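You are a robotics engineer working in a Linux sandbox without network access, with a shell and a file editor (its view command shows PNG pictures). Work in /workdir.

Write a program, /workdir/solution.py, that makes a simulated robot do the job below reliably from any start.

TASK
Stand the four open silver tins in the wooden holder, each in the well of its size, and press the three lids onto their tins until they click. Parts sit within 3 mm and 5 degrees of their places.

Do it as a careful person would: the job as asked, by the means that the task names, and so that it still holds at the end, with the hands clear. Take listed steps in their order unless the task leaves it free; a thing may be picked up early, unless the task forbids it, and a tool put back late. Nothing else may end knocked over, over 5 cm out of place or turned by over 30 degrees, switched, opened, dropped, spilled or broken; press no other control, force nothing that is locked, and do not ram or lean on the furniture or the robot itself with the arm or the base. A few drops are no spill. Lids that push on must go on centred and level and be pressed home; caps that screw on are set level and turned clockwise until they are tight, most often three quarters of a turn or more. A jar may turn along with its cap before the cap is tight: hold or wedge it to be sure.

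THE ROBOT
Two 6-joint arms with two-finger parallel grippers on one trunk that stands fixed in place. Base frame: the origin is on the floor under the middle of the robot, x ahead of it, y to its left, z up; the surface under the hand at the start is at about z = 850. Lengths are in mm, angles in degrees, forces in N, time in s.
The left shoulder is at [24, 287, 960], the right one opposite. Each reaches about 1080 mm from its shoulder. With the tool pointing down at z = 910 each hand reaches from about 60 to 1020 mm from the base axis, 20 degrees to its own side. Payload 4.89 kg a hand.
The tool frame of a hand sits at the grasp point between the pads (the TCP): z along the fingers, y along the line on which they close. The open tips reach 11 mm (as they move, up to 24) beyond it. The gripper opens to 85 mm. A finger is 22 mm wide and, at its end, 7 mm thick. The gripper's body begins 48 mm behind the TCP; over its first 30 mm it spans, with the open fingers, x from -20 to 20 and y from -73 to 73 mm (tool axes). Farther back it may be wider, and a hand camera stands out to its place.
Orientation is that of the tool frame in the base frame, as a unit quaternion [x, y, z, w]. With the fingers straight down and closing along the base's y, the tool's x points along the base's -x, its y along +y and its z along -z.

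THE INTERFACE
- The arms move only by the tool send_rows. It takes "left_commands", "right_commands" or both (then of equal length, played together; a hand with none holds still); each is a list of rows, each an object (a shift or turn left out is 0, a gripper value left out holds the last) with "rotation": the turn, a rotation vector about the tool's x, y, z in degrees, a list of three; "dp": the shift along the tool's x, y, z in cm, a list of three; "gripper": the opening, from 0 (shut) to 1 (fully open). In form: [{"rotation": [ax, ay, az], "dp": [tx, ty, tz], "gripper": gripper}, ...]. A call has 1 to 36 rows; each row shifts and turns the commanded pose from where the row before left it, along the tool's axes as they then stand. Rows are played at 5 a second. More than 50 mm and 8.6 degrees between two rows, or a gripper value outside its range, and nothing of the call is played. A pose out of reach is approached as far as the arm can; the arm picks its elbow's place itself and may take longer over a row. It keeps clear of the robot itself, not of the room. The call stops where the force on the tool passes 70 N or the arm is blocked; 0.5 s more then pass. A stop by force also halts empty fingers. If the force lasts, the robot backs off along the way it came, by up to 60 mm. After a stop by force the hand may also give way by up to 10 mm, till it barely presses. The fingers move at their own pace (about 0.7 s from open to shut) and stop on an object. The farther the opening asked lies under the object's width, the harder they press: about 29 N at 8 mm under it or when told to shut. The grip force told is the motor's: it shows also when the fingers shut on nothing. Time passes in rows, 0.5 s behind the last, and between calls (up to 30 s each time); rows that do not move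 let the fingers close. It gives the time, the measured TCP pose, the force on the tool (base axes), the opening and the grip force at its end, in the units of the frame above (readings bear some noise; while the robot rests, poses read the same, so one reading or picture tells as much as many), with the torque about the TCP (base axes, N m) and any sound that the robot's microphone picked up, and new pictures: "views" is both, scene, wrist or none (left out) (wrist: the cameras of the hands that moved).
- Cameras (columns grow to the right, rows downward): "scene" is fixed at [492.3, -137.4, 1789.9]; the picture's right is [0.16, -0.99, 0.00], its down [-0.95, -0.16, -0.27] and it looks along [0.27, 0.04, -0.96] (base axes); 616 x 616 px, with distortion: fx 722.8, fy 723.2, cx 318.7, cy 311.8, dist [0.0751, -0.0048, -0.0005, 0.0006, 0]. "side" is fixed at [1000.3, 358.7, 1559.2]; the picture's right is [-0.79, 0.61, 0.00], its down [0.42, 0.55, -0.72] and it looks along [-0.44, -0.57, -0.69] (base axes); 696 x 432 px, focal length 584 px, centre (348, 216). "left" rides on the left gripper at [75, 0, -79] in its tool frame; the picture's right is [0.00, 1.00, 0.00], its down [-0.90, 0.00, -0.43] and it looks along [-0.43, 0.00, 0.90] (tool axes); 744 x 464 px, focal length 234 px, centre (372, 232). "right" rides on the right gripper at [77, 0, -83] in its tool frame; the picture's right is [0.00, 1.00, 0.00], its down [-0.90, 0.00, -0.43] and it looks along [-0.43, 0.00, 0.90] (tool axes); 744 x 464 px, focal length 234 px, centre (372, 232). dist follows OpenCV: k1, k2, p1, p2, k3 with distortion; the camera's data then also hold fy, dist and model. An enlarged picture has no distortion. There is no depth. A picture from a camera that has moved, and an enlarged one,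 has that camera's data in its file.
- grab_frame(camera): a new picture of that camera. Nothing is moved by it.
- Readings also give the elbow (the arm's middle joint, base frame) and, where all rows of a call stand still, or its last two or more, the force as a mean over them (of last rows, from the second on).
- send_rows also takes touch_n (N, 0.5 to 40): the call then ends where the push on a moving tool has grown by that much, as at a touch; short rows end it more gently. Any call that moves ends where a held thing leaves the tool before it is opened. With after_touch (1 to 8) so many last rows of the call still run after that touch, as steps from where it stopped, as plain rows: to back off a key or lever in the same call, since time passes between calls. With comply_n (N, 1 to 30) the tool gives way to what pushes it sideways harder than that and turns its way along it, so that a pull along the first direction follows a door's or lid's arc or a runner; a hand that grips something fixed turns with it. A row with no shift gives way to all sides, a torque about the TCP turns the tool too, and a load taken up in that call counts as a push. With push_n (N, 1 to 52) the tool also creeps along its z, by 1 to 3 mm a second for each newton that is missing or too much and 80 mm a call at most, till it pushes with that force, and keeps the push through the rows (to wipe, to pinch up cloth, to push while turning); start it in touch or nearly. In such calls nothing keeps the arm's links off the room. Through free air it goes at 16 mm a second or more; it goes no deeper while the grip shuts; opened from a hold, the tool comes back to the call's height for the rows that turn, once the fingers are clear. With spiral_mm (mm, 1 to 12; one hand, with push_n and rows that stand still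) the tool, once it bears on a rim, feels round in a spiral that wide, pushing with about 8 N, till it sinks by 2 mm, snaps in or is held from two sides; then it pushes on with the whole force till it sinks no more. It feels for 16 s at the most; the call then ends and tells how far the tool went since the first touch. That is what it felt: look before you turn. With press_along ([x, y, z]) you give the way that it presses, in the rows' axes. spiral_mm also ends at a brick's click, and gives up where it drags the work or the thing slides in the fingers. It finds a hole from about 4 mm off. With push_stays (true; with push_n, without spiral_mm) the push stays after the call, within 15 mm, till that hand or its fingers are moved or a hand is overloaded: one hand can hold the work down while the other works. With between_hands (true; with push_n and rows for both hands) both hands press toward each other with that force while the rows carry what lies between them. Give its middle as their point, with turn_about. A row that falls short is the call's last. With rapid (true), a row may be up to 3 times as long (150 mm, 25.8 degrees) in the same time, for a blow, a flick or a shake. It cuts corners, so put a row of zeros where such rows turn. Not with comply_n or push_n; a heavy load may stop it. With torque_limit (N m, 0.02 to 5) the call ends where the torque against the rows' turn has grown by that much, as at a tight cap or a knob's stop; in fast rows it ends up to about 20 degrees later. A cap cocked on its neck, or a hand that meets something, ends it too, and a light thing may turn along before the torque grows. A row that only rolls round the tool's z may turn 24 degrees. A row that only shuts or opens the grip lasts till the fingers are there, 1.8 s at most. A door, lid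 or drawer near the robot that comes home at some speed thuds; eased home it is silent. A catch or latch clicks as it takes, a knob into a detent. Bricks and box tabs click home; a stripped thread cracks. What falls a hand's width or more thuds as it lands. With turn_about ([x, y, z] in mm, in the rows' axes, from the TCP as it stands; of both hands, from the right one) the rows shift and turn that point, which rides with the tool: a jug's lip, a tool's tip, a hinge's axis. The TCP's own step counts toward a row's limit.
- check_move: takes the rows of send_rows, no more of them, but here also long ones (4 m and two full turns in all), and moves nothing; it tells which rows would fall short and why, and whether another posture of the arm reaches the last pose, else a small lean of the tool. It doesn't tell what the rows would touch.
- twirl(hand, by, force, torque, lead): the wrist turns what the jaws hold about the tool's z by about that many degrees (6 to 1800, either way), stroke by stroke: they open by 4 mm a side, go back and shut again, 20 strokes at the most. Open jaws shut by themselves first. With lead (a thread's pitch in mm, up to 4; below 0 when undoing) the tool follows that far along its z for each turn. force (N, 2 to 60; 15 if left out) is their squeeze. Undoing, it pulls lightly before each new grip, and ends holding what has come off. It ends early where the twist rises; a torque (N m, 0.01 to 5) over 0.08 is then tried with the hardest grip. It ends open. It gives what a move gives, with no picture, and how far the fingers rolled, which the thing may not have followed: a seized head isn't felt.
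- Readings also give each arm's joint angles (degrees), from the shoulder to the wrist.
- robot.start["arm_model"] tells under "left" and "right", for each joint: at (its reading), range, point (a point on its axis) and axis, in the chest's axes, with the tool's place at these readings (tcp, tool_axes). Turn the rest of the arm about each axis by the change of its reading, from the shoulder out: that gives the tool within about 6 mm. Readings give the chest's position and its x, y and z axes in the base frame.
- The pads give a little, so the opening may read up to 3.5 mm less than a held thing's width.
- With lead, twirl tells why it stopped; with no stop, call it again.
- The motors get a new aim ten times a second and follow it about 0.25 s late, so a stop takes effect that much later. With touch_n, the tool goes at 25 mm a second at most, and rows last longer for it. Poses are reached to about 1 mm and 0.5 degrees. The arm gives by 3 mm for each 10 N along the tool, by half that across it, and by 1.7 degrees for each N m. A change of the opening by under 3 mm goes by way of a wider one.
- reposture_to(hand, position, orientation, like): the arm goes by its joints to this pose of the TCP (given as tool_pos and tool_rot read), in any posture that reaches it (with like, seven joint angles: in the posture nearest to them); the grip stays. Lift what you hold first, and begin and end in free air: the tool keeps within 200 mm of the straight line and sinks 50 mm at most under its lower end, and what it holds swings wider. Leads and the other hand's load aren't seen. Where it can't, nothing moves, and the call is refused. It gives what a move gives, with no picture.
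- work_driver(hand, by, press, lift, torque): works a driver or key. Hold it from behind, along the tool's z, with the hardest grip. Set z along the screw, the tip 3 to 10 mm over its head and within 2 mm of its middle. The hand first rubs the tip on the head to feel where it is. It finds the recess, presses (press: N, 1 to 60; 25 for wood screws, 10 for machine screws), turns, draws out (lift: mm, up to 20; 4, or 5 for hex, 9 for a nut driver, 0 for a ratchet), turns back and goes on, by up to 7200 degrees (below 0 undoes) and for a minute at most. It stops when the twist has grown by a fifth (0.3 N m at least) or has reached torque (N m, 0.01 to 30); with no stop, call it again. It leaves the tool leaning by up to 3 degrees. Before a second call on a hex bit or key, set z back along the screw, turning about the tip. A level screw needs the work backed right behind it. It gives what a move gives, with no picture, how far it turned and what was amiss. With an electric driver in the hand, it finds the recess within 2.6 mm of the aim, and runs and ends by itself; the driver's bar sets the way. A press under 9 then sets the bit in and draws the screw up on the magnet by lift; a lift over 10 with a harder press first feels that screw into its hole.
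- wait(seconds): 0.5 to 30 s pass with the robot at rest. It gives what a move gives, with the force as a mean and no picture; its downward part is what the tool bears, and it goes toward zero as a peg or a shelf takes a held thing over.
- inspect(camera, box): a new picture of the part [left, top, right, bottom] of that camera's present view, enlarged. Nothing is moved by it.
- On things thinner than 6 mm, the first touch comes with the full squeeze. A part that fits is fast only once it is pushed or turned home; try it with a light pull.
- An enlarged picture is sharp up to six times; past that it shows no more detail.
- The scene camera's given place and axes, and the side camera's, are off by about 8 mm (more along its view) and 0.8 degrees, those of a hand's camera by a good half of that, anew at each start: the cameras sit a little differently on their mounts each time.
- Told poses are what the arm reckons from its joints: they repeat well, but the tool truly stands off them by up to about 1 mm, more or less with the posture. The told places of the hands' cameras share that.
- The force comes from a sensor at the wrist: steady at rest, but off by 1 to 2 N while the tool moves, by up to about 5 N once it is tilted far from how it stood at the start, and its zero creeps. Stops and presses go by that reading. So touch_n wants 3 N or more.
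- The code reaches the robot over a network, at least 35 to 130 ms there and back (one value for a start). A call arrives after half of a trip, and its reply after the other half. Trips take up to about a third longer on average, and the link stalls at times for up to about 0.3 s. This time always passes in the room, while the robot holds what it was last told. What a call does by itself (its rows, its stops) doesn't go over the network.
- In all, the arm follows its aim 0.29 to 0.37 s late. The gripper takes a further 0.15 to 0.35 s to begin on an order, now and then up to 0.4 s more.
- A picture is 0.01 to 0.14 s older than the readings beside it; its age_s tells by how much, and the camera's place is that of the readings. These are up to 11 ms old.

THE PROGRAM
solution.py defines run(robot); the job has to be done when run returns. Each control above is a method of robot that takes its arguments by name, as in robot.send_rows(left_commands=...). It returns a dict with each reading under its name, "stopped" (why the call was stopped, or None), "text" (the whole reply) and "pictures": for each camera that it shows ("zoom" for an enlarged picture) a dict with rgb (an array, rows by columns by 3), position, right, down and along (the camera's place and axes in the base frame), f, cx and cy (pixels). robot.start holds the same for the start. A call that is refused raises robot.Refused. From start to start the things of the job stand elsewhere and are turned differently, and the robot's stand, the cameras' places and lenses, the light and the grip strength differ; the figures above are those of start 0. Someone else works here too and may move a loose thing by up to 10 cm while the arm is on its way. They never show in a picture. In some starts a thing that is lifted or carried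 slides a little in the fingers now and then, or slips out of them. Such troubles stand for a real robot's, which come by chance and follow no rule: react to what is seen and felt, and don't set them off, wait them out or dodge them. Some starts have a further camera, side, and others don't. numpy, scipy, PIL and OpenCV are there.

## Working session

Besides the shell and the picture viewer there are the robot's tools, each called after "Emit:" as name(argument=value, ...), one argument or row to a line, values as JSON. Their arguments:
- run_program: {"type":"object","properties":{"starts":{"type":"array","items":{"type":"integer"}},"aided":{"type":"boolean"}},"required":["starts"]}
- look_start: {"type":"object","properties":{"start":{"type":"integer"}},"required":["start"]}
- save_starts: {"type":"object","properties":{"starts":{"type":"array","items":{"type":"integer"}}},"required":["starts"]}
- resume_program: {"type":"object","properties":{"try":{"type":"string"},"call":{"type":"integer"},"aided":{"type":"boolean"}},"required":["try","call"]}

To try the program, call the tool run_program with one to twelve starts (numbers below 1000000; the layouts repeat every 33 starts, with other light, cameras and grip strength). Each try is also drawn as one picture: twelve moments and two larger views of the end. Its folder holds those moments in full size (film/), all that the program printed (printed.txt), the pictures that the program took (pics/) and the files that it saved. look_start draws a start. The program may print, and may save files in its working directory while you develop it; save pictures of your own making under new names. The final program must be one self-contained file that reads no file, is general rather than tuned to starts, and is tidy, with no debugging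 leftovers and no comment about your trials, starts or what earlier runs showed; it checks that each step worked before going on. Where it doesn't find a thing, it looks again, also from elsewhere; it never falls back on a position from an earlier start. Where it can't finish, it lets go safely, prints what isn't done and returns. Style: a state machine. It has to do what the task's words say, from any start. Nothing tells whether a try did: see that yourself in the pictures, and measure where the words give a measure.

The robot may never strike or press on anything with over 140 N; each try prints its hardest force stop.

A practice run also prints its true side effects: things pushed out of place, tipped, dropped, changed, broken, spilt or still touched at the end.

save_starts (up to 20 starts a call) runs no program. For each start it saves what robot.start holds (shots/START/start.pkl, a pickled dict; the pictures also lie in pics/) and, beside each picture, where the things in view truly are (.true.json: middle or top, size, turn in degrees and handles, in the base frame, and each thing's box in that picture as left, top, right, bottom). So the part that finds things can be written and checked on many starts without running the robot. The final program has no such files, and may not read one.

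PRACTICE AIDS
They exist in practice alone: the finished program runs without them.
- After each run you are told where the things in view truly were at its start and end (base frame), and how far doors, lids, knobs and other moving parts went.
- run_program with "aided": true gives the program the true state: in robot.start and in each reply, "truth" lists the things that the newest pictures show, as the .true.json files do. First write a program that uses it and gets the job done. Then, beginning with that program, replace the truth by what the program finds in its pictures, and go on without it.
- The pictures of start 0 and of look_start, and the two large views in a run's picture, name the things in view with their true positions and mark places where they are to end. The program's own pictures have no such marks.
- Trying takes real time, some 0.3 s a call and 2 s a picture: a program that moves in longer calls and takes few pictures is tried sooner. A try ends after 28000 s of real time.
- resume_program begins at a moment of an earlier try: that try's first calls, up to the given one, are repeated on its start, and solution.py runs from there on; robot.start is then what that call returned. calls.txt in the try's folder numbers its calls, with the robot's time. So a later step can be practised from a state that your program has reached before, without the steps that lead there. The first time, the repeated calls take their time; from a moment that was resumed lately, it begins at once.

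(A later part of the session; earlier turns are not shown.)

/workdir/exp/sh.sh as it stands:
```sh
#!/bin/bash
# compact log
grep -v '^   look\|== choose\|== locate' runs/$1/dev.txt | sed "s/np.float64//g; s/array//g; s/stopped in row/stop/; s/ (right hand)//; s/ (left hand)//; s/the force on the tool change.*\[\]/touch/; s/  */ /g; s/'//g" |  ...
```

Emit:
run_program(
  starts=[8,46,50,42,20,23,12,16,18,19,21,24],
  aided=true,
)

```text
start 8: the program ran to its end; ended at 376 s after 210 calls; force stops 0; side effects: none; picture: runs/013_start8/film.png
truly, at the start (base frame, mm): tiny silver tin middle [667.0, -135.0, 873.0], turned -52.0 degrees; small silver tin middle [838.0, -117.0, 873.0], turned -93.0 degrees; silver disc tin middle [763.0, -119.0, 871.0], turned -126.0 degrees; large silver tin middle [812.0, -210.0, 874.0], turned -50.0 degrees; tiny silver lid middle [690.0, 3.0, 855.0], turned 155.0 degrees; small silver lid middle [693.0, 73.0, 855.0], turned -89.0 degrees; large silver lid middle [671.0, 147.0, 855.0], turned 161.0 degrees; pick-up magnet middle [690.0, 220.0, 872.0], turned -90.0 degrees; kitchen scale tare button middle [714.0, 295.0, 869.0], slid to -0.0 (shut 0.0, open 2.0); glass bowl middle [706.0, -329.0, 890.0], turned -93.0 degrees; small binder clip lever middle [709.0, -339.0, 879.0], turned to -0.0 degrees (shut 0.0, open 160.0); small binder clip jaw middle [705.0, -334.0, 874.0], turned to -0.0 degrees (shut 0.0, open 38.0); small binder clip lever middle [709.0, -339.0, 876.0], turned to -0.0 degrees (shut 0.0, open 160.0); small binder clip middle [705.0, -334.0, 872.0], turned -112.0 degrees; small binder clip jaw middle [725.0, -344.0, 879.0], turned to -0.0 degrees (shut 0.0, open 38.0);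 small binder clip middle [725.0, -344.0, 877.0], turned 74.0 degrees
truly, at the end (base frame, mm): tiny silver tin middle [790.0, 131.0, 874.0], turned -32.0 degrees; small silver tin middle [790.0, 60.0, 874.0], turned -82.0 degrees; silver disc tin middle [862.0, 131.0, 873.0], turned -158.0 degrees; large silver tin middle [862.0, 58.0, 876.0], turned -39.0 degrees; tiny silver lid middle [790.0, 131.0, 881.0], turned 125.0 degrees; small silver lid middle [790.0, 60.0, 881.0], turned -69.0 degrees; large silver lid middle [862.0, 58.0, 884.0], turned 161.0 degrees; glass bowl middle [706.0, -329.0, 890.0], turned -93.0 degrees; cell tester spring contact middle [686.0, 555.0, 869.0], slid to -0.0 (shut 0.0, open 1.0); small binder clip lever middle [709.0, -339.0, 879.0], turned to -0.0 degrees (shut 0.0, open 160.0); small binder clip jaw middle [705.0, -334.0, 874.0], turned to -0.0 degrees (shut 0.0, open 38.0); small binder clip lever middle [709.0, -339.0, 876.0], turned to -0.0 degrees (shut 0.0, open 160.0); small binder clip middle [705.0, -334.0, 872.0], turned -112.0 degrees; small binder clip jaw middle [725.0, -344.0, 879.0], turned to -0.0 degrees (shut 0.0, open 38.0); small binder clip middle [725.0, -344.0, 877.0], turned 74.0 degrees; cell tester test button middle [740.0, 494.0, 876.0], slid to -0.0 (shut 0.0, open 5.0)
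truly, parts that move: kitchen scale tare button slides from 0 (shut) to 2 (open) mm: -0 at the start, -0 to -0 on the way, -0 at the end; small binder clip lever turns from 0 (shut) to 160 (open) degrees: -0 at the start, -0 to -0 on the way, -0 at the end; small binder clip jaw turns from 0 (shut) to 38 (open) degrees: -0 at the start, -0 to -0 on the way, -0 at the end; small binder clip lever turns from 0 (shut) to 160 (open) degrees: -0 at the start, -0 to -0 on the way, -0 at the end; small binder clip jaw turns from 0 (shut) to 38 (open) degrees: -0 at the start, -0 to -0 on the way, -0 at the end; cell tester spring contact slides from 0 (shut) to 1 (open) mm: -0 at the start, -0 to -0 on the way, -0 at the end; cell tester test button slides from 0 (shut) to 5 (open) mm: -0 at the start, -0 to -0 on the way, -0 at the end; small binder clip lever turns from 0 (shut) to 160 (open) degrees: -0 at the start, -0 to -0 on the way, -0 at the end
pick (medium tin): the medium tin isn't where it was expected
All four tins stand in their wells, and the lids are on. t 376.1

start 46: the program ran to its end; ended at 449 s after 264 calls; force stops 0; side effects: none; picture: runs/013_start46/film.png
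truly, at the start (base frame, mm): tiny silver tin middle [818.0, -156.0, 873.0], turned 100.0 degrees; small silver tin middle [896.0, -36.0, 873.0], turned -65.0 degrees; silver disc tin middle [815.0, -100.0, 871.0], turned 26.0 degrees; large silver tin middle [912.0, -198.0, 874.0], turned 51.0 degrees; tiny silver lid middle [740.0, 45.0, 855.0], turned -90.0 degrees; small silver lid middle [744.0, 112.0, 855.0], turned -93.0 degrees; large silver lid middle [749.0, 199.0, 855.0], turned -105.0 degrees; pick-up magnet middle [740.0, 270.0, 872.0], turned -90.0 degrees; kitchen scale tare button middle [764.0, 345.0, 869.0], slid to -0.0 (shut 0.0, open 2.0); wooden disc holder middle [875.0, 145.0, 861.0], turned -90.0 degrees
truly, at the end (base frame, mm): tiny silver tin middle [842.0, 184.0, 874.0], turned -127.0 degrees; small silver tin middle [841.0, 111.0, 874.0], turned -50.0 degrees; silver disc tin middle [911.0, 183.0, 873.0], turned 116.0 degrees; large silver tin middle [913.0, 112.0, 876.0], turned 91.0 degrees; tiny silver lid middle [842.0, 184.0, 881.0], turned -50.0 degrees; small silver lid middle [841.0, 111.0, 881.0], turned -90.0 degrees; large silver lid middle [913.0, 112.0, 884.0], turned -114.0 degrees; kitchen scale tare button middle [764.0, 345.0, 869.0], slid to -0.0 (shut 0.0, open 2.0); pick-up magnet middle [740.0, 270.0, 872.0], turned -90.0 degrees; cell tester test button middle [790.0, 544.0, 876.0], slid to -0.0 (shut 0.0, open 5.0); cell tester middle [769.0, 575.0, 862.0], turned -90.0 degrees
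truly, parts that move: kitchen scale tare button slides from 0 (shut) to 2 (open) mm: -0 at the start, -0 to -0 on the way, -0 at the end; small binder clip jaw turns from 0 (shut) to 38 (open) degrees: -0 at the start, -0 to -0 on the way, -0 at the end; small binder clip jaw turns from 0 (shut) to 38 (open) degrees: -0 at the start, -0 to -0 on the way, -0 at the end; cell tester test button slides from 0 (shut) to 5 (open) mm: -0 at the start, -0 to -0 on the way, -0 at the end; bend of the ribbon cable turns from -80 (shut) to 80 (open) degrees: 0 at the start, 0 to 0 on the way, 0 at the end; bend of the ribbon cable turns from -80 (shut) to 80 (open) degrees: 0 at the start, 0 to 0 on the way, 0 at the end; bend of the ribbon cable turns from -80 (shut) to 80 (open) degrees: 0.1 at the start, 0.1 to 0.1 on the way, 0.1 at the end; small binder clip lever turns from 0 (shut) to 160 (open) degrees: -0 at the start, -0 to -0 on the way, -0 at the end
pick (tiny tin): the tiny tin isn't where it was expected
cap (small lid): it slipped out of the fingers
All four tins stand in their wells, and the lids are on. t 449.3

start 50: the program ran to its end; ended at 388 s after 220 calls; force stops 0; side effects: none; picture: runs/013_start50/film.png
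truly, at the start (base frame, mm): tiny silver tin middle [674.0, -142.0, 863.0], turned -85.0 degrees; small silver tin middle [852.0, -18.0, 873.0], turned 83.0 degrees; silver disc tin middle [787.0, -28.0, 871.0], turned -90.0 degrees; large silver tin middle [835.0, -115.0, 874.0], turned -90.0 degrees; tiny silver lid middle [687.0, 100.0, 855.0], turned -109.0 degrees; small silver lid middle [700.0, 164.0, 855.0], turned -151.0 degrees; large silver lid middle [689.0, 245.0, 855.0], turned -124.0 degrees; pick-up magnet middle [690.0, 320.0, 872.0], turned -90.0 degrees; kitchen scale tare button middle [714.0, 395.0, 869.0], slid to -0.0 (shut 0.0, open 2.0); kitchen scale middle [800.0, 450.0, 859.0], turned -90.0 degrees; glass bowl middle [749.0, -234.0, 890.0], turned -90.0 degrees; small binder clip lever middle [752.0, -244.0, 879.0], turned to -0.0 degrees (shut 0.0, open 160.0); small binder clip jaw middle [748.0, -239.0, 874.0], turned to -0.0 degrees (shut 0.0, open 38.0); small binder clip middle [748.0, -239.0, 872.0], turned -109.0 degrees; small binder clip lever middle [752.0, -244.0, 876.0], turned to -0.0 degrees (shut 0.0, open 160.0); cell tester test button middle [740.0, 594.0, 876.0], slid to -0.0 (shut 0.0, open 5.0)
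truly, at the end (base frame, mm): tiny silver tin middle [791.0, 231.0, 874.0], turned -75.0 degrees; small silver tin middle [791.0, 158.0, 874.0], turned 93.0 degrees; silver disc tin middle [861.0, 232.0, 873.0], turned -120.0 degrees; large silver tin middle [863.0, 159.0, 876.0], turned -68.0 degrees; tiny silver lid middle [791.0, 231.0, 881.0], turned -109.0 degrees; small silver lid middle [791.0, 158.0, 881.0], turned -141.0 degrees; large silver lid middle [863.0, 159.0, 884.0], turned -163.0 degrees; pick-up magnet middle [690.0, 320.0, 872.0], turned -90.0 degrees; kitchen scale tare button middle [714.0, 395.0, 869.0], slid to -0.0 (shut 0.0, open 2.0); foam screen wiper middle [730.0, -570.0, 865.0]; cell tester spring contact middle [686.0, 655.0, 869.0], slid to -0.0 (shut 0.0, open 1.0); cell tester test button middle [740.0, 594.0, 876.0], slid to -0.0 (shut 0.0, open 5.0); usb stick middle [700.0, -650.0, 854.0], turned -65.0 degrees; cell tester middle [719.0, 625.0, 862.0], turned -90.0 degrees; glass bowl middle [749.0, -234.0, 890.0], turned -90.0 degrees; small binder clip lever middle [752.0, -244.0, 879.0], turned to -0.0 degrees (shut 0.0, open 160.0)
truly, parts that move: kitchen scale tare button slides from 0 (shut) to 2 (open) mm: -0 at the start, -0 to -0 on the way, -0 at the end; small binder clip lever turns from 0 (shut) to 160 (open) degrees: -0 at the start, -0 to -0 on the way, -0 at the end; small binder clip jaw turns from 0 (shut) to 38 (open) degrees: -0 at the start, -0 to -0 on the way, -0 at the end; small binder clip lever turns from 0 (shut) to 160 (open) degrees: -0 at the start, -0 to -0 on the way, -0 at the end; cell tester test button slides from 0 (shut) to 5 (open) mm: -0 at the start, -0 to -0 on the way, -0 at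 the end; small binder clip jaw turns from 0 (shut) to 38 (open) degrees: -0 at the start, -0 to -0 on the way, -0 at the end; small binder clip jaw turns from 0 (shut) to 38 (open) degrees: -0 at the start, -0 to -0 on the way, -0 at the end; cell tester spring contact slides from 0 (shut) to 1 (open) mm: -0 at the start, -0 to -0 on the way, -0 at the end
All four tins stand in their wells, and the lids are on. t 387.6

start 42: the program ran to its end; ended at 740 s after 442 calls; force stops 0; side effects: none; picture: runs/013_start42/film.png
truly, at the start (base frame, mm): tiny silver tin middle [725.0, -258.0, 863.0], turned 94.0 degrees; small silver tin middle [930.0, -137.0, 873.0], turned 78.0 degrees; silver disc tin middle [842.0, -157.0, 871.0], turned 93.0 degrees; large silver tin middle [901.0, -246.0, 874.0], turned -108.0 degrees; tiny silver lid middle [717.0, -61.0, 855.0], turned -95.0 degrees; small silver lid middle [759.0, 8.0, 855.0], turned -104.0 degrees; large silver lid middle [727.0, 104.0, 855.0], turned -82.0 degrees; pick-up magnet middle [740.0, 170.0, 872.0], turned -90.0 degrees; kitchen scale tare button middle [764.0, 245.0, 869.0], slid to -0.0 (shut 0.0, open 2.0); kitchen scale middle [850.0, 300.0, 859.0], turned -90.0 degrees
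truly, at the end (base frame, mm): tiny silver tin middle [840.0, 81.0, 874.0], turned 87.0 degrees; small silver tin middle [840.0, 9.0, 874.0], turned 88.0 degrees; silver disc tin middle [911.0, 81.0, 873.0], turned 83.0 degrees; large silver tin middle [912.0, 9.0, 876.0], turned -87.0 degrees; tiny silver lid middle [840.0, 81.0, 881.0], turned -74.0 degrees; small silver lid middle [840.0, 9.0, 881.0], turned -144.0 degrees; large silver lid middle [561.0, -1.0, 855.0], turned -95.0 degrees; cell tester spring contact middle [736.0, 505.0, 869.0], slid to -0.0 (shut 0.0, open 1.0); cell tester middle [769.0, 475.0, 862.0], turned -90.0 degrees; cell tester test button middle [790.0, 444.0, 876.0], slid to -0.0 (shut 0.0, open 5.0); aa battery middle [737.0, 600.0, 857.0], turned -82.0 degrees; glass bowl middle [799.0, -384.0, 890.0], turned -90.0 degrees; small binder clip jaw middle [798.0, -389.0, 874.0], turned to -0.0 degrees (shut 0.0, open 38.0); small binder clip middle [798.0, -388.0, 872.0], turned -109.0 degrees; small binder clip lever middle [802.0, -394.0, 879.0], turned to -0.0 degrees (shut 0.0, open 160.0)
truly, parts that move: kitchen scale tare button slides from 0 (shut) to 2 (open) mm: -0 at the start, -0 to -0 on the way, -0 at the end; small binder clip jaw turns from 0 (shut) to 38 (open) degrees: -0 at the start, -0 to -0 on the way, -0 at the end; small binder clip lever turns from 0 (shut) to 160 (open) degrees: -0 at the start, -0 to -0 on the way, -0 at the end; small binder clip jaw turns from 0 (shut) to 38 (open) degrees: -0 at the start, -0 to -0 on the way, -0 at the end; small binder clip jaw turns from 0 (shut) to 38 (open) degrees: -0 at the start, -0 to -0 on the way, -0 at the end; cell tester spring contact slides from 0 (shut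) to 1 (open) mm: -0 at the start, -0 to -0 on the way, -0 at the end; cell tester test button slides from 0 (shut) to 5 (open) mm: -0 at the start, -0 to -0 on the way, -0 at the end; small binder clip lever turns from 0 (shut) to 160 (open) degrees: -0 at the start, -0 to -0 on the way, -0 at the end
pick (medium tin): the medium tin isn't where it was expected
pick (medium tin): the medium tin isn't where it was expected
pick (medium tin): the medium tin isn't where it was expected
Not in place: large lid. t 740.5

start 20: the program ran to its end; ended at 366 s after 211 calls; force stops 0; side effects: none; picture: runs/013_start20/film.png
truly, at the start (base frame, mm): tiny silver tin middle [749.0, -204.0, 873.0], turned 163.0 degrees; small silver tin middle [908.0, -141.0, 873.0], turned -28.0 degrees; silver disc tin middle [826.0, -126.0, 871.0], turned -91.0 degrees; large silver tin middle [894.0, -220.0, 874.0], turned -143.0 degrees; tiny silver lid middle [732.0, -4.0, 855.0], turned -87.0 degrees; small silver lid middle [732.0, 62.0, 855.0], turned -162.0 degrees; large silver lid middle [755.0, 147.0, 855.0], turned -85.0 degrees; pick-up magnet middle [740.0, 220.0, 872.0], turned -90.0 degrees; kitchen scale tare button middle [764.0, 295.0, 869.0], slid to -0.0 (shut 0.0, open 2.0); glass bowl middle [784.0, -331.0, 890.0], turned -91.0 degrees; small binder clip jaw middle [783.0, -336.0, 874.0], turned to -0.0 degrees (shut 0.0, open 38.0); small binder clip lever middle [787.0, -341.0, 879.0], turned to -0.0 degrees (shut 0.0, open 160.0); small binder clip middle [782.0, -336.0, 872.0], turned -110.0 degrees; small binder clip lever middle [787.0, -341.0, 876.0], turned to -0.0 degrees (shut 0.0, open 160.0); small binder clip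 jaw middle [803.0, -345.0, 879.0], turned to -0.0 degrees (shut 0.0, open 38.0); small binder clip middle [803.0, -345.0, 877.0], turned 76.0 degrees
truly, at the end (base frame, mm): tiny silver tin middle [840.0, 130.0, 874.0], turned -178.0 degrees; small silver tin middle [840.0, 58.0, 874.0], turned -18.0 degrees; silver disc tin middle [911.0, 131.0, 873.0], turned -121.0 degrees; large silver tin middle [913.0, 59.0, 876.0], turned -93.0 degrees; tiny silver lid middle [840.0, 130.0, 881.0], turned -57.0 degrees; small silver lid middle [840.0, 58.0, 881.0], turned 168.0 degrees; large silver lid middle [913.0, 59.0, 884.0], turned -65.0 degrees; glass bowl middle [784.0, -331.0, 890.0], turned -91.0 degrees; cell tester middle [769.0, 525.0, 862.0], turned -90.0 degrees; kitchen scale tare button middle [764.0, 295.0, 869.0], slid to -0.0 (shut 0.0, open 2.0); small binder clip lever middle [787.0, -341.0, 879.0], turned to -0.0 degrees (shut 0.0, open 160.0); small binder clip jaw middle [783.0, -336.0, 874.0], turned to -0.0 degrees (shut 0.0, open 38.0); small binder clip middle [782.0, -336.0, 872.0], turned -110.0 degrees; small binder clip lever middle [787.0, -341.0, 876.0], turned to -0.0 degrees (shut 0.0, open 160.0); pick-up magnet middle [740.0, 220.0, 872.0], turned -90.0 degrees
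truly, parts that move: kitchen scale tare button slides from 0 (shut) to 2 (open) mm: -0 at the start, -0 to -0 on the way, -0 at the end; small binder clip jaw turns from 0 (shut) to 38 (open) degrees: -0 at the start, -0 to -0 on the way, -0 at the end; small binder clip lever turns from 0 (shut) to 160 (open) degrees: -0 at the start, -0 to -0 on the way, -0 at the end; small binder clip lever turns from 0 (shut) to 160 (open) degrees: -0 at the start, -0 to -0 on the way, -0 at the end; small binder clip jaw turns from 0 (shut) to 38 (open) degrees: -0 at the start, -0 to -0 on the way, -0 at the end; small binder clip jaw turns from 0 (shut) to 38 (open) degrees: -0 at the start, -0 to -0 on the way, -0 at the end; cell tester test button slides from 0 (shut) to 5 (open) mm: -0 at the start, -0 to -0 on the way, -0 at the end; small binder clip lever turns from 0 (shut) to 160 (open) degrees: -0 at the start, -0 to -0 on the way, -0 at the end
All four tins stand in their wells, and the lids are on. t 366.2

start 23: the program ran to its end; ended at 326 s after 198 calls; force stops 0; side effects: none; picture: runs/013_start23/film.png
truly, at the start (base frame, mm): tiny silver tin middle [742.0, -218.0, 873.0], turned -120.0 degrees; small silver tin middle [870.0, -115.0, 873.0], turned -90.0 degrees; silver disc tin middle [756.0, -141.0, 871.0], turned 53.0 degrees; large silver tin middle [858.0, -256.0, 874.0], turned -11.0 degrees; tiny silver lid middle [690.0, -5.0, 855.0], turned -90.0 degrees; small silver lid middle [705.0, 58.0, 855.0], turned -129.0 degrees; large silver lid middle [681.0, 135.0, 855.0], turned -105.0 degrees; pick-up magnet middle [690.0, 220.0, 872.0], turned -90.0 degrees; glass bowl middle [749.0, -334.0, 890.0],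 turned -90.0 degrees; small binder clip lever middle [752.0, -344.0, 879.0], turned to -0.0 degrees (shut 0.0, open 160.0); kitchen scale tare button middle [714.0, 295.0, 869.0], slid to -0.0 (shut 0.0, open 2.0); small binder clip jaw middle [748.0, -339.0, 874.0], turned to -0.0 degrees (shut 0.0, open 38.0); small binder clip lever middle [752.0, -344.0, 876.0], turned to -0.0 degrees (shut 0.0, open 160.0); small binder clip middle [748.0, -339.0, 872.0], turned -109.0 degrees; small binder clip jaw middle [769.0, -348.0, 879.0], turned to -0.0 degrees (shut 0.0, open 38.0); small binder clip middle [769.0, -348.0, 877.0], turned 77.0 degrees
truly, at the end (base frame, mm): tiny silver tin middle [790.0, 131.0, 874.0], turned -101.0 degrees; small silver tin middle [790.0, 59.0, 874.0], turned -70.0 degrees; silver disc tin middle [862.0, 131.0, 873.0], turned 32.0 degrees; large silver tin middle [862.0, 58.0, 876.0], turned 9.0 degrees; tiny silver lid middle [790.0, 131.0, 881.0], turned -89.0 degrees; small silver lid middle [790.0, 59.0, 881.0], turned -158.0 degrees; large silver lid middle [862.0, 58.0, 884.0], turned -94.0 degrees; cell tester test button middle [740.0, 494.0, 876.0], slid to -0.0 (shut 0.0, open 5.0); cell tester middle [719.0, 525.0, 862.0], turned -90.0 degrees; kitchen scale tare button middle [714.0, 295.0, 869.0], slid to -0.0 (shut 0.0, open 2.0); glass bowl middle [749.0, -334.0, 890.0], turned -90.0 degrees; small binder clip lever middle [752.0, -344.0, 879.0], turned to -0.0 degrees (shut 0.0, open 160.0); small binder clip jaw middle [748.0, -339.0, 874.0], turned to -0.0 degrees (shut 0.0, open 38.0); small binder clip middle [748.0, -339.0, 872.0], turned -109.0 degrees; small binder clip lever middle [752.0, -344.0, 876.0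], turned to -0.0 degrees (shut 0.0, open 160.0); pick-up magnet middle [690.0, 220.0, 872.0], turned -90.0 degrees
truly, parts that move: small binder clip lever turns from 0 (shut) to 160 (open) degrees: -0 at the start, -0 to -0 on the way, -0 at the end; kitchen scale tare button slides from 0 (shut) to 2 (open) mm: -0 at the start, -0 to -0 on the way, -0 at the end; small binder clip jaw turns from 0 (shut) to 38 (open) degrees: -0 at the start, -0 to -0 on the way, -0 at the end; small binder clip lever turns from 0 (shut) to 160 (open) degrees: -0 at the start, -0 to -0 on the way, -0 at the end; small binder clip jaw turns from 0 (shut) to 38 (open) degrees: -0 at the start, -0 to -0 on the way, -0 at the end; cell tester test button slides from 0 (shut) to 5 (open) mm: -0 at the start, -0 to -0 on the way, -0 at the end; small binder clip lever turns from 0 (shut) to 160 (open) degrees: -0 at the start, -0 to -0 on the way, -0 at the end; small binder clip jaw turns from 0 (shut) to 38 (open) degrees: -0 at the start, -0 to -0 on the way, -0 at the end
All four tins stand in their wells, and the lids are on. t 326.1

start 12: the program ran to its end; ended at 1179 s after 612 calls; force stops 0; side effects: none; picture: runs/013_start12/film.png
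truly, at the start (base frame, mm): tiny silver tin middle [712.0, -324.0, 863.0], turned -89.0 degrees; small silver tin middle [927.0, -219.0, 873.0], turned 33.0 degrees; silver disc tin middle [825.0, -190.0, 871.0], turned -90.0 degrees; large silver tin middle [892.0, -298.0, 874.0], turned -46.0 degrees; tiny silver lid middle [740.0, -105.0, 855.0], turned -90.0 degrees; small silver lid middle [726.0, -46.0, 855.0], turned 147.0 degrees; large silver lid middle [756.0, 37.0, 855.0], turned -88.0 degrees; glass bowl middle [779.0, -424.0, 890.0], turned -93.0 degrees; small binder clip jaw middle [778.0, -429.0, 874.0], turned to -0.0 degrees (shut 0.0, open 38.0); small binder clip lever middle [782.0, -434.0, 879.0], turned to -0.0 degrees (shut 0.0, open 160.0); pick-up magnet middle [740.0, 120.0, 872.0], turned -90.0 degrees; small binder clip middle [778.0, -428.0, 872.0], turned -112.0 degrees; small binder clip lever middle [782.0, -434.0, 876.0], turned to -0.0 degrees (shut 0.0, open 160.0); small binder clip jaw middle [798.0, -438.0, 879.0], turned to -0.0 degrees (shut 0.0, open 38.0); small binder clip middle [798.0, -438.0, 877.0], turned 74.0 degrees; kitchen scale tare button middle [764.0, 195.0, 869.0], slid to -0.0 (shut 0.0, open 2.0)
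truly, at the end (base frame, mm): tiny silver tin middle [839.0, 31.0, 874.0], turned -77.0 degrees; small silver tin middle [840.0, -40.0, 874.0], turned 33.0 degrees; silver disc tin middle [911.0, 31.0, 873.0], turned -64.0 degrees; large silver tin middle [911.0, -40.0, 876.0], turned -26.0 degrees; tiny silver lid middle [561.0, 0.0, 855.0], turned -112.0 degrees; small silver lid middle [840.0, -40.0, 881.0], turned 97.0 degrees; large silver lid middle [911.0, -40.0, 884.0], turned -15.0 degrees; aa battery middle [737.0, 550.0, 857.0], turned -82.0 degrees; glass bowl middle [779.0, -424.0, 890.0], turned -93.0 degrees; cell tester middle [769.0, 425.0, 862.0], turned -90.0 degrees; small binder clip jaw middle [778.0, -429.0, 874.0], turned to -0.0 degrees (shut 0.0, open 38.0); small binder clip middle [778.0, -428.0, 872.0], turned -112.0 degrees; small binder clip lever middle [782.0, -434.0, 879.0], turned to -0.0 degrees (shut 0.0, open 160.0); small binder clip lever middle [782.0, -434.0, 876.0], turned to -0.0 degrees (shut 0.0, open 160.0); cell tester test button middle [790.0, 394.0, 876.0], slid to -0.0 (shut 0.0, open 5.0); small binder clip jaw middle [798.0, -438.0, 879.0], turned to -0.0 degrees (shut 0.0, open 38.0)
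truly, parts that move: small binder clip jaw turns from 0 (shut) to 38 (open) degrees: -0 at the start, -0 to -0 on the way, -0 at the end; small binder clip lever turns from 0 (shut) to 160 (open) degrees: -0 at the start, -0 to -0 on the way, -0 at the end; small binder clip lever turns from 0 (shut) to 160 (open) degrees: -0 at the start, -0 to -0 on the way, -0 at the end; small binder clip jaw turns from 0 (shut) to 38 (open) degrees: -0 at the start, -0 to -0 on the way, -0 at the end; kitchen scale tare button slides from 0 (shut) to 2 (open) mm: -0 at the start, -0 to -0 on the way, -0 at the end; small binder clip jaw turns from 0 (shut) to 38 (open) degrees: -0 at the start, -0 to -0 on the way, -0 at the end; cell tester test button slides from 0 (shut) to 5 (open) mm: -0 at the start, -0 to -0 on the way, -0 at the end; small binder clip lever turns from 0 (shut) to 160 (open) degrees: -0 at the start, -0 to -0 on the way, -0 at the end
pick (medium tin): the medium tin isn't where it was expected
cap (tiny lid): it slipped out of the fingers
cap (tiny lid): it doesn't go onto its tin
cap (tiny lid): it doesn't go onto its tin
cap (tiny lid): it doesn't go onto its tin
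cap (tiny lid): it doesn't go onto its tin
cap (tiny lid): it doesn't go onto its tin
cap (tiny lid): it doesn't go onto its tin
cap (tiny lid): it doesn't go onto its tin
cap (tiny lid): it doesn't go onto its tin
Not in place: tiny lid. t 1179.2

start 16: the program ran to its end; ended at 391 s after 224 calls; force stops 0; side effects: none; picture: runs/013_start16/film.png
truly, at the start (base frame, mm): tiny silver tin middle [732.0, -174.0, 873.0], turned 62.0 degrees; small silver tin middle [867.0, -74.0, 873.0], turned -94.0 degrees; silver disc tin middle [768.0, -60.0, 871.0], turned 67.0 degrees; large silver tin middle [826.0, -171.0, 874.0], turned -94.0 degrees; tiny silver lid middle [740.0, 45.0, 855.0], turned -90.0 degrees; small silver lid middle [751.0, 94.0, 855.0], turned 175.0 degrees; large silver lid middle [736.0, 184.0, 855.0], turned -98.0 degrees; glass bowl middle [732.0, -284.0, 890.0], turned -94.0 degrees; pick-up magnet middle [740.0, 270.0, 872.0], turned -90.0 degrees; small binder clip lever middle [735.0, -294.0, 879.0], turned to -0.0 degrees (shut 0.0, open 160.0); small binder clip jaw middle [731.0, -289.0, 874.0], turned to -0.0 degrees (shut 0.0, open 38.0); small binder clip middle [731.0, -289.0, 872.0], turned -113.0 degrees; small binder clip jaw middle [751.0, -299.0, 879.0], turned to -0.0 degrees (shut 0.0, open 38.0); kitchen scale tare button middle [764.0, 345.0, 869.0], slid to -0.0 (shut 0.0, open 2.0)
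truly, at the end (base frame, mm): tiny silver tin middle [840.0, 181.0, 874.0], turned 112.0 degrees; small silver tin middle [840.0, 108.0, 874.0], turned -73.0 degrees; silver disc tin middle [910.0, 181.0, 873.0], turned 47.0 degrees; large silver tin middle [912.0, 108.0, 876.0], turned -53.0 degrees; tiny silver lid middle [840.0, 181.0, 881.0], turned -39.0 degrees; small silver lid middle [840.0, 108.0, 881.0], turned 126.0 degrees; large silver lid middle [912.0, 108.0, 884.0], turned -57.0 degrees; glass bowl middle [732.0, -284.0, 890.0], turned -94.0 degrees; small binder clip lever middle [735.0, -294.0, 879.0], turned to -0.0 degrees (shut 0.0, open 160.0); small binder clip jaw middle [731.0, -289.0, 874.0], turned to -0.0 degrees (shut 0.0, open 38.0); small binder clip middle [731.0, -289.0, 872.0], turned -113.0 degrees; small binder clip jaw middle [751.0, -299.0, 879.0], turned to -0.0 degrees (shut 0.0, open 38.0); kitchen scale tare button middle [764.0, 345.0, 869.0], slid to -0.0 (shut 0.0, open 2.0); pick-up magnet middle [740.0, 270.0, 872.0], turned -90.0 degrees; cell tester test button middle [790.0, 544.0, 876.0], slid to -0.0 (shut 0.0, open 5.0); cell tester middle [769.0, 575.0, 862.0], turned -90.0 degrees
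truly, parts that move: small binder clip lever turns from 0 (shut) to 160 (open) degrees: -0 at the start, -0 to -0 on the way, -0 at the end; small binder clip jaw turns from 0 (shut) to 38 (open) degrees: -0 at the start, -0 to -0 on the way, -0 at the end; small binder clip jaw turns from 0 (shut) to 38 (open) degrees: -0 at the start, -0 to -0 on the way, -0 at the end; kitchen scale tare button slides from 0 (shut) to 2 (open) mm: -0 at the start, -0 to -0 on the way, -0 at the end; cell tester test button slides from 0 (shut) to 5 (open) mm: -0 at the start, -0 to -0 on the way, -0 at the end; bend of the ribbon cable turns from -80 (shut) to 80 (open) degrees: 0 at the start, 0 to 0 on the way, 0 at the end; small binder clip lever turns from 0 (shut) to 160 (open) degrees: -0 at the start, -0 to -0 on the way, -0 at the end; small binder clip lever turns from 0 (shut) to 160 (open) degrees: -0 at the start, -0 to -0 on the way, -0 at the end
pick (tiny lid): the tiny lid isn't where it was expected
All four tins stand in their wells, and the lids are on. t 390.9

start 18: the program ran to its end; ended at 340 s after 208 calls; force stops 0; side effects: none; picture: runs/013_start18/film.png
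truly, at the start (base frame, mm): tiny silver tin middle [653.0, -48.0, 873.0], turned -87.0 degrees; small silver tin middle [820.0, -15.0, 873.0], turned -90.0 degrees; silver disc tin middle [765.0, -38.0, 871.0], turned -166.0 degrees; large silver tin middle [785.0, -115.0, 874.0], turned -90.0 degrees; tiny silver lid middle [632.0, 96.0, 855.0], turned -90.0 degrees; small silver lid middle [645.0, 151.0, 855.0], turned -89.0 degrees; large silver lid middle [646.0, 244.0, 855.0], turned -103.0 degrees; pick-up magnet middle [640.0, 320.0, 872.0], turned -90.0 degrees; kitchen scale tare button middle [664.0, 395.0, 869.0], slid to -0.0 (shut 0.0, open 2.0); glass bowl middle [699.0, -234.0, 890.0], turned -90.0 degrees; kitchen scale middle [750.0, 450.0, 859.0], turned -90.0 degrees; small binder clip jaw middle [698.0, -239.0, 874.0], turned to -0.0 degrees (shut 0.0, open 38.0); small binder clip lever middle [702.0, -244.0, 879.0], turned to -0.0 degrees (shut 0.0, open 160.0); small binder clip middle [698.0, -238.0, 872.0], turned -109.0 degrees; small binder clip lever middle [702.0, -243.0, 876.0], turned to -0.0 degrees (shut 0.0, open 160.0); cell tester test button middle [690.0, 594.0, 876.0], slid to -0.0 (shut 0.0, open 5.0)
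truly, at the end (base frame, mm): tiny silver tin middle [740.0, 231.0, 874.0], turned -67.0 degrees; small silver tin middle [740.0, 160.0, 874.0], turned -80.0 degrees; silver disc tin middle [811.0, 231.0, 873.0], turned 170.0 degrees; large silver tin middle [812.0, 160.0, 876.0], turned -69.0 degrees; tiny silver lid middle [740.0, 231.0, 881.0], turned -40.0 degrees; small silver lid middle [740.0, 160.0, 881.0], turned -80.0 degrees; large silver lid middle [812.0, 160.0, 884.0], turned -73.0 degrees; pick-up magnet middle [640.0, 320.0, 872.0], turned -90.0 degrees; kitchen scale tare button middle [664.0, 395.0, 869.0], slid to -0.0 (shut 0.0, open 2.0); foam screen wiper middle [680.0, -570.0, 865.0]; cell tester test button middle [690.0, 594.0, 876.0], slid to -0.0 (shut 0.0, open 5.0); cell tester middle [669.0, 625.0, 862.0], turned -90.0 degrees; usb stick middle [650.0, -650.0, 854.0], turned -65.0 degrees; glass bowl middle [699.0, -234.0, 890.0], turned -90.0 degrees; small binder clip lever middle [702.0, -244.0, 879.0], turned to -0.0 degrees (shut 0.0, open 160.0); small binder clip lever middle [702.0, -243.0, 876.0], turned to -0.0 degrees (shut 0.0, open 160.0)
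truly, parts that move: kitchen scale tare button slides from 0 (shut) to 2 (open) mm: -0 at the start, -0 to -0 on the way, -0 at the end; small binder clip jaw turns from 0 (shut) to 38 (open) degrees: -0 at the start, -0 to -0 on the way, -0 at the end; small binder clip lever turns from 0 (shut) to 160 (open) degrees: -0 at the start, -0 to -0 on the way, -0 at the end; small binder clip lever turns from 0 (shut) to 160 (open) degrees: -0 at the start, -0 to -0 on the way, -0 at the end; cell tester test button slides from 0 (shut) to 5 (open) mm: -0 at the start, -0 to -0 on the way, -0 at the end; small binder clip jaw turns from 0 (shut) to 38 (open) degrees: -0 at the start, -0 to -0 on the way, -0 at the end; small binder clip jaw turns from 0 (shut) to 38 (open) degrees: -0 at the start, -0 to -0 on the way, -0 at the end; bend of the ribbon cable turns from -80 (shut) to 80 (open) degrees: 0 at the start, 0 to 0 on the way, 0 at the end
pick (medium tin): the fingers hold something 0 mm wide
All four tins stand in their wells, and the lids are on. t 340.1

start 19: the program ran to its end; ended at 440 s after 253 calls; force stops 0; side effects: none; picture: runs/013_start19/film.png
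truly, at the start (base frame, mm): tiny silver tin middle [669.0, -64.0, 863.0], turned -89.0 degrees; small silver tin middle [867.0, -19.0, 873.0], turned -93.0 degrees; silver disc tin middle [783.0, -28.0, 871.0], turned -93.0 degrees; large silver tin middle [849.0, -146.0, 874.0], turned 146.0 degrees; tiny silver lid middle [690.0, 95.0, 855.0], turned -90.0 degrees; small silver lid middle [692.0, 147.0, 855.0], turned 172.0 degrees; large silver lid middle [675.0, 240.0, 855.0], turned 106.0 degrees; pick-up magnet middle [690.0, 320.0, 872.0], turned -90.0 degrees; kitchen scale tare button middle [714.0, 395.0, 869.0], slid to -0.0 (shut 0.0, open 2.0); glass bowl middle [736.0, -232.0, 890.0], turned -93.0 degrees; kitchen scale middle [800.0, 450.0, 859.0], turned -90.0 degrees; small binder clip lever middle [739.0, -242.0, 879.0], turned to -0.0 degrees (shut 0.0, open 160.0); small binder clip jaw middle [735.0, -237.0, 874.0], turned to -0.0 degrees (shut 0.0, open 38.0); small binder clip lever middle [739.0, -242.0, 876.0], turned to -0.0 degrees (shut 0.0, open 160.0); small binder clip middle [734.0, -237.0, 872.0], turned -112.0 degrees; small binder clip jaw middle [755.0, -247.0, 879.0], turned to -0.0 degrees (shut 0.0, open 38.0)
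truly, at the end (base frame, mm): tiny silver tin middle [790.0, 232.0, 874.0], turned -11.0 degrees; small silver tin middle [790.0, 161.0, 874.0], turned -83.0 degrees; silver disc tin middle [860.0, 233.0, 873.0], turned -123.0 degrees; large silver tin middle [862.0, 161.0, 876.0], turned -175.0 degrees; tiny silver lid middle [790.0, 232.0, 881.0], turned -100.0 degrees; small silver lid middle [790.0, 161.0, 881.0], turned 172.0 degrees; large silver lid middle [862.0, 161.0, 884.0], turned 76.0 degrees; pick-up magnet middle [690.0, 320.0, 872.0], turned -90.0 degrees; kitchen scale tare button middle [714.0, 395.0, 869.0], slid to -0.0 (shut 0.0, open 2.0); foam screen wiper middle [730.0, -570.0, 865.0]; cell tester test button middle [740.0, 594.0, 876.0], slid to -0.0 (shut 0.0, open 5.0); glass bowl middle [736.0, -232.0, 890.0], turned -93.0 degrees; small binder clip lever middle [739.0, -242.0, 879.0], turned to -0.0 degrees (shut 0.0, open 160.0); cell tester middle [719.0, 625.0, 862.0], turned -90.0 degrees; small binder clip lever middle [739.0, -242.0, 876.0], turned to -0.0 degrees (shut 0.0, open 160.0); small binder clip jaw middle [735.0, -237.0, 874.0], turned to -0.0 degrees (shut 0.0, open 38.0)
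truly, parts that move: kitchen scale tare button slides from 0 (shut) to 2 (open) mm: -0 at the start, -0 to -0 on the way, -0 at the end; small binder clip lever turns from 0 (shut) to 160 (open) degrees: -0 at the start, -0 to -0 on the way, -0 at the end; small binder clip jaw turns from 0 (shut) to 38 (open) degrees: -0 at the start, -0 to -0 on the way, -0 at the end; small binder clip lever turns from 0 (shut) to 160 (open) degrees: -0 at the start, -0 to -0 on the way, -0 at the end; small binder clip jaw turns from 0 (shut) to 38 (open) degrees: -0 at the start, -0 to -0 on the way, -0 at the end; cell tester test button slides from 0 (shut) to 5 (open) mm: -0 at the start, -0 to -0 on the way, -0 at the end; bend of the ribbon cable turns from -80 (shut) to 80 (open) degrees: 0 at the start, 0 to 0 on the way, 0 at the end; small binder clip lever turns from 0 (shut) to 160 (open) degrees: -0 at the start, -0 to -0 on the way, -0 at the end
seat (tiny tin): it slipped out of the fingers
All four tins stand in their wells, and the lids are on. t 440.3

start 21: the program ran to its end; ended at 377 s after 223 calls; force stops 0; side effects: none; picture: runs/013_start21/film.png
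truly, at the start (base frame, mm): tiny silver tin middle [740.0, -37.0, 873.0], turned 55.0 degrees; small silver tin middle [882.0, -57.0, 873.0], turned -95.0 degrees; silver disc tin middle [802.0, -30.0, 871.0], turned -78.0 degrees; large silver tin middle [839.0, -154.0, 874.0], turned -95.0 degrees; tiny silver lid middle [740.0, 45.0, 855.0], turned -90.0 degrees; small silver lid middle [757.0, 119.0, 855.0], turned -8.0 degrees; large silver lid middle [752.0, 194.0, 855.0], turned -79.0 degrees; pick-up magnet middle [740.0, 270.0, 872.0], turned -90.0 degrees; kitchen scale tare button middle [764.0, 345.0, 869.0], slid to -0.0 (shut 0.0, open 2.0); glass bowl middle [744.0, -265.0, 890.0], turned -95.0 degrees; small binder clip jaw middle [742.0, -270.0, 874.0], turned to -0.0 degrees (shut 0.0, open 38.0); small binder clip lever middle [746.0, -275.0, 879.0], turned to -0.0 degrees (shut 0.0, open 160.0); small binder clip middle [742.0, -269.0, 872.0], turned -114.0 degrees; small binder clip lever middle [746.0, -275.0, 876.0], turned to -0.0 degrees (shut 0.0, open 160.0); small binder clip jaw middle [762.0, -280.0, 879.0], turned to -0.0 degrees (shut 0.0, open 38.0); small binder clip middle [762.0, -280.0, 877.0], turned 72.0 degrees
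truly, at the end (base frame, mm): tiny silver tin middle [840.0, 181.0, 874.0], turned 81.0 degrees; small silver tin middle [840.0, 108.0, 874.0], turned -85.0 degrees; silver disc tin middle [911.0, 180.0, 873.0], turned -98.0 degrees; large silver tin middle [912.0, 109.0, 876.0], turned -54.0 degrees; tiny silver lid middle [840.0, 181.0, 881.0], turned 170.0 degrees; small silver lid middle [840.0, 108.0, 881.0], turned 71.0 degrees; large silver lid middle [912.0, 109.0, 884.0], turned -49.0 degrees; glass bowl middle [744.0, -265.0, 890.0], turned -95.0 degrees; small binder clip lever middle [746.0, -275.0, 879.0], turned to -0.0 degrees (shut 0.0, open 160.0); kitchen scale tare button middle [764.0, 345.0, 869.0], slid to -0.0 (shut 0.0, open 2.0); small binder clip lever middle [746.0, -275.0, 876.0], turned to -0.0 degrees (shut 0.0, open 160.0); small binder clip jaw middle [742.0, -270.0, 874.0], turned to -0.0 degrees (shut 0.0, open 38.0); pick-up magnet middle [740.0, 270.0, 872.0], turned -90.0 degrees; small binder clip middle [742.0, -269.0, 872.0], turned -114.0 degrees; small binder clip jaw middle [762.0, -280.0, 879.0], turned to -0.0 degrees (shut 0.0, open 38.0); small binder clip middle [762.0, -280.0, 877.0], turned 72.0 degrees
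truly, parts that move: kitchen scale tare button slides from 0 (shut) to 2 (open) mm: -0 at the start, -0 to -0 on the way, -0 at the end; small binder clip jaw turns from 0 (shut) to 38 (open) degrees: -0 at the start, -0 to -0 on the way, -0 at the end; small binder clip lever turns from 0 (shut) to 160 (open) degrees: -0 at the start, -0 to -0 on the way, -0 at the end; small binder clip lever turns from 0 (shut) to 160 (open) degrees: -0 at the start, -0 to -0 on the way, -0 at the end; small binder clip jaw turns from 0 (shut) to 38 (open) degrees: -0 at the start, -0 to -0 on the way, -0 at the end; cell tester test button slides from 0 (shut) to 5 (open) mm: -0 at the start, -0 to -0 on the way, -0 at the end; small binder clip jaw turns from 0 (shut) to 38 (open) degrees: -0 at the start, -0 to -0 on the way, -0 at the end; small binder clip lever turns from 0 (shut) to 160 (open) degrees: -0 at the start, -0 to -0 on the way, -0 at the end
pick (tiny tin): the tiny tin isn't where it was expected
All four tins stand in their wells, and the lids are on. t 377.2

start 24: the program ran to its end; ended at 297 s after 192 calls; force stops 0; side effects: none; picture: runs/013_start24/film.png
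truly, at the start (base frame, mm): tiny silver tin middle [719.0, -324.0, 873.0], turned 145.0 degrees; small silver tin middle [830.0, -223.0, 873.0], turned 54.0 degrees; silver disc tin middle [761.0, -200.0, 871.0], turned 160.0 degrees; large silver tin middle [805.0, -332.0, 874.0], turned -152.0 degrees; tiny silver lid middle [640.0, -105.0, 855.0], turned -90.0 degrees; small silver lid middle [641.0, -41.0, 855.0], turned -89.0 degrees; large silver lid middle [644.0, 35.0, 855.0], turned -93.0 degrees; pick-up magnet middle [640.0, 120.0, 872.0], turned -90.0 degrees; kitchen scale tare button middle [664.0, 195.0, 869.0], slid to -0.0 (shut 0.0, open 2.0); glass bowl middle [699.0, -434.0, 890.0], turned -90.0 degrees; small binder clip lever middle [702.0, -444.0, 879.0], turned to -0.0 degrees (shut 0.0, open 160.0); small binder clip jaw middle [698.0, -439.0, 874.0], turned to -0.0 degrees (shut 0.0, open 38.0); small binder clip lever middle [702.0, -444.0, 876.0], turned to -0.0 degrees (shut 0.0, open 160.0); small binder clip middle [698.0, -439.0, 872.0], turned -109.0 degrees; small binder clip jaw middle [719.0, -448.0, 879.0], turned to -0.0 degrees (shut 0.0, open 38.0); kitchen scale middle [750.0, 250.0, 859.0], turned -90.0 degrees
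truly, at the end (base frame, mm): tiny silver tin middle [740.0, 31.0, 874.0], turned 124.0 degrees; small silver tin middle [740.0, -40.0, 874.0], turned 65.0 degrees; silver disc tin middle [811.0, 33.0, 873.0], turned -170.0 degrees; large silver tin middle [811.0, -41.0, 876.0], turned -132.0 degrees; tiny silver lid middle [740.0, 31.0, 881.0], turned -110.0 degrees; small silver lid middle [740.0, -40.0, 881.0], turned -89.0 degrees; large silver lid middle [811.0, -41.0, 884.0], turned -113.0 degrees; cell tester spring contact middle [636.0, 455.0, 869.0], slid to -0.0 (shut 0.0, open 1.0); cell tester middle [669.0, 425.0, 862.0], turned -90.0 degrees; aa battery middle [637.0, 550.0, 857.0], turned -82.0 degrees; glass bowl middle [699.0, -434.0, 890.0], turned -90.0 degrees; cell tester test button middle [690.0, 394.0, 876.0], slid to -0.0 (shut 0.0, open 5.0); small binder clip jaw middle [698.0, -439.0, 874.0], turned to -0.0 degrees (shut 0.0, open 38.0); small binder clip lever middle [702.0, -444.0, 879.0], turned to -0.0 degrees (shut 0.0, open 160.0); small binder clip middle [698.0, -439.0, 872.0], turned -109.0 degrees; small binder clip lever middle [702.0, -444.0, 876.0], turned to -0.0 degrees (shut 0.0, open 160.0)
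truly, parts that move: kitchen scale tare button slides from 0 (shut) to 2 (open) mm: -0 at the start, -0 to -0 on the way, -0 at the end; small binder clip lever turns from 0 (shut) to 160 (open) degrees: -0 at the start, -0 to -0 on the way, -0 at the end; small binder clip jaw turns from 0 (shut) to 38 (open) degrees: -0 at the start, -0 to -0 on the way, -0 at the end; small binder clip lever turns from 0 (shut) to 160 (open) degrees: -0 at the start, -0 to -0 on the way, -0 at the end; small binder clip jaw turns from 0 (shut) to 38 (open) degrees: -0 at the start, -0 to -0 on the way, -0 at the end; small binder clip jaw turns from 0 (shut) to 38 (open) degrees: -0 at the start, -0 to -0 on the way, -0 at the end; cell tester spring contact slides from 0 (shut) to 1 (open) mm: -0 at the start, -0 to -0 on the way, -0 at the end; cell tester test button slides from 0 (shut) to 5 (open) mm: -0 at the start, -0 to -0 on the way, -0 at the end
All four tins stand in their wells, and the lids are on. t 297.1
```

```bash
cd /workdir; exp/sh.sh 013_start42 | grep -n "large lid" | head -5; exp/sh.sh 013_start42 | grep -A1 "pick large lid" | grep plan | head -4; echo; exp/sh.sh 013_start12 | awk '/== pick tiny lid/{c++} c>=1&&c<=3' | cut -c1-170
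```

```text
96:== pick large lid t=340.5 n=206
101:== set_down large lid t=356.8 n=213
104:== pick large lid t=379.2 n=226
109:== set_down large lid t=394.4 n=233
112:== pick large lid t=409.5 n=244
 plan [726.2 104.8 855. ] tilt 0 brg 0 (right, ([726.2, 104.8, 871.8]), 40, 0, ([544. , 58. , 871.8]), 30, 0, False, 25.2)
 plan [544.9 58.6 855. ] tilt 0 brg 0 (right, ([544.9, 58.6, 871.8]), 30, 0, ([560. , 4. , 871.8]), 30, 0, False, 25.1)
 plan [559.1 4.2 855. ] tilt 0 brg 0 (right, ([559.1, 4.2, 871.8]), 30, 0, ([560. , 0. , 871.8]), 30, 0, False, 25.0)
 plan [561. 0.8 855. ] tilt 0 brg 0 (right, ([561. , 0.8, 871.8]), 30, 0, ([560. , 0. , 871.8]), 30, 0, False, 25.0)

== pick tiny lid t=416.6 n=238
 plan [ 739.4 -105.4 855. ] tilt 0 brg 0 (left, ([ 739.4, -105.4, 875.9]), -60, 0, ([839.3, 32.5, 901.4]), -60, 0, True, 6.1)
 disc (([0.2, 0.8, 0. ]), r 13.76/13.90 sh 1.00, ([ 739.6, -104.6, 860. ]))
 call 244 left {touch_n: 4.0} [739.3, -104.9, 875.7] F [0.0, -0.8, -0.2] w 39.7 []
 call 245 left {} [739.3, -104.9, 875.7] F [0.2, -0.8, -0.2] w 29.2 []
== cap tiny lid t=432.3 n=246
 call 248 left {} [770.4, -62.3, 933.8] F [-0.5, -1.9, 0.7] w 0.0 stop 4: the held thing left the tool; []
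cap (tiny lid): it slipped out of the fingers
== recover tiny lid t=435.5 n=248
 call 249 left {} [770.2, -62.5, 932.8] F [0.4, -0.7, -0.1] w 19.9 []
 holder (([875.9, -6.1, 872. ]), (-0.0))
 holder (([875.5, -5.7, 872. ]), (0.04))
== study tiny lid t=458.2 n=259
 study [790.1 -46.9 868.2] (tiny lid, ([791. , -46.9, 864.5]), 87, -180, 0.22)
== pick tiny lid t=468.9 n=265
 plan [791. -46.9 864.5] tilt 87 brg -180 (right, ([770.8, -47. , 877.9]), 0, 37, ([570.7, 6.2, 875.8]), 30, -50, False, 34.7)
 call 268 right {touch_n: 4.0} [771.2, -47.0, 877.5] F [-0.2, -0.2, 0.7] w 46.4 []
 call 269 right {} [771.2, -46.9, 877.5] F [-0.3, -0.3, 0.6] w 29.6 []
== set_down tiny lid t=479.8 n=269
 call 274 right {touch_n: 4.0} [570.0, 6.0, 883.8] F [-0.1, 0.4, 0.6] w 29.6 stop 5: touch
 call 275 right {} [570.0, 6.0, 883.8] F [0.2, 0.6, -0.5] w 38.4 []
== pick tiny lid t=497.5 n=280
 plan [560.5 0.3 855. ] tilt 0 brg 0 (left, ([560.5, 0.3, 875.9]), -30, 0, ([839.5, 30.2, 901.4]), -50, 0, True, 6.0)
 disc (([-0.2, 0.6, 0. ]), r 14.60/13.90 sh 0.96, ([560.3, 0.9, 860. ]))
 call 286 left {touch_n: 4.0} [560.1, 0.7, 875.8] F [0.3, -0.5, 0.1] w 39.9 []
 call 287 left {} [560.1, 0.7, 875.7] F [0.0, -0.7, 0.4] w 29.6 []
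== cap tiny lid t=512.2 n=288
 grip zero 0.68 [(0.0, 0.68, [0.0, 0.0]), (-6.0, 0.57, [-3.0, 4.0]), (6.0, 0.54, [4.5, -5.5])]
 disc (([0. , 2.7, 0. ]), r 13.01/13.10 sh 0.96, ([839.5, 32.9, 884.5]))
 call 295 left {touch_n: 4.0} [840.5, 32.6, 910.1] F [0.2, -0.3, 1.7] w 29.6 stop 8: touch
 call 296 left {touch_n: 9} [840.3, 32.5, 910.1] F [0.6, -0.3, 2.3] w 29.6 stop 8: touch
 call 297 left {push_n: 8, spiral_mm: 4} [839.2, 32.3, 909.5] F [2.5, -0.9, 9.5] w 29.6 [[-1.1, -0.3, -0.2]]
cap (tiny lid): it doesnt go onto its tin
== recover tiny lid t=542.7 n=297
== set_down tiny lid t=544.2 n=298
 call 302 left {touch_n: 4.0} [560.1, 0.3, 873.8] F [0.7, -0.4, 0.8] w 29.2 stop 11: touch
 call 303 left {} [560.2, 0.3, 873.8] F [0.4, -0.3, -0.1] w 38.0 []
== survey tiny lid t=556.5 n=304
 holder (([875.4, -5.6, 872. ]), (-0.18))
 holder (([875.3, -4.7, 872. ]), (0.09))
```

```bash
cd /workdir && grep -n -A14 "== recover tiny lid t=435" runs/013_start12/dev.txt | grep "look\|==" | head -20; grep -A12 "== study tiny lid" runs/013_start12/dev.txt | grep look | head -4;  grep -B8 -A2 "== pick tiny lid t=497" runs/013_start12/dev.txt | cut -c1-400 | grep "look\|scene"; grep -B4 "== pick large lid t=340" runs/013_start42/dev.txt | cut -c1-600
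```

```text
235:== recover tiny lid t=435.5 n=248
237-   look 74 right [ 757.   -22.6 1062.1]
238-   look 75 right [ 782.8 -103.4 1062.3]
241-== choose tiny lid t=448.0 n=255
242-== locate tiny lid t=448.0 n=255
243-   look 76 right [ 778.    -6.1 1005.7]
244-   look 77 right [ 803.8  -87.6 1006.6]
247-== study tiny lid t=458.2 n=259
248-   look 78 right [790.6 -46.5 953.1]
249-   look 79 right [790.1 -46.8 952.6]
   look 78 right [790.6 -46.5 953.1]
   look 79 right [790.1 -46.8 952.6]
   look 80 right [789.7 -46.8 953.4]
   look 81 right [ 539.4   35.8 1003.5]
   look 82 right [ 580.1  -37.1 1003.9]
   scene [('medium tin', [911, 30, 873], 0, 0.8), ('tiny tin', [839, 32, 874], 0, 0.0), ('large lid', [911, -40, 884], 0, 0.6), ('small lid', [840, -40, 880], 0, 0.1), ('tiny lid', [560, 0, 855], 0, 7.1)] n 24 bowls [[782.0, -424.0], [1026.0, -160.0]]
   look 83 left [560.8   0.7 921.5]
== locate large lid t=336.7 n=202
   look 68 left [736.4 145.4 995.8]
   look 69 left [714.4  63.9 995.4]
   scene [('large tin', [909, 9, 876], 0, 5.6), ('medium tin', [910, 82, 873], 0, 0.0), ('small tin', [838, 8, 874], 0, 2.0), ('tiny tin', [838, 82, 874], 0, 1.2), ('large lid', [726, 105, 855], 0, 1.9), ('small lid', [757, 8, 855], 0, 0.2), ('tiny lid', [716, -60, 855], 0, 1.0)] n 44 bowls [[798.0, -382.0], [1028.0, -108.0]]
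== pick large lid t=340.5 n=206
```

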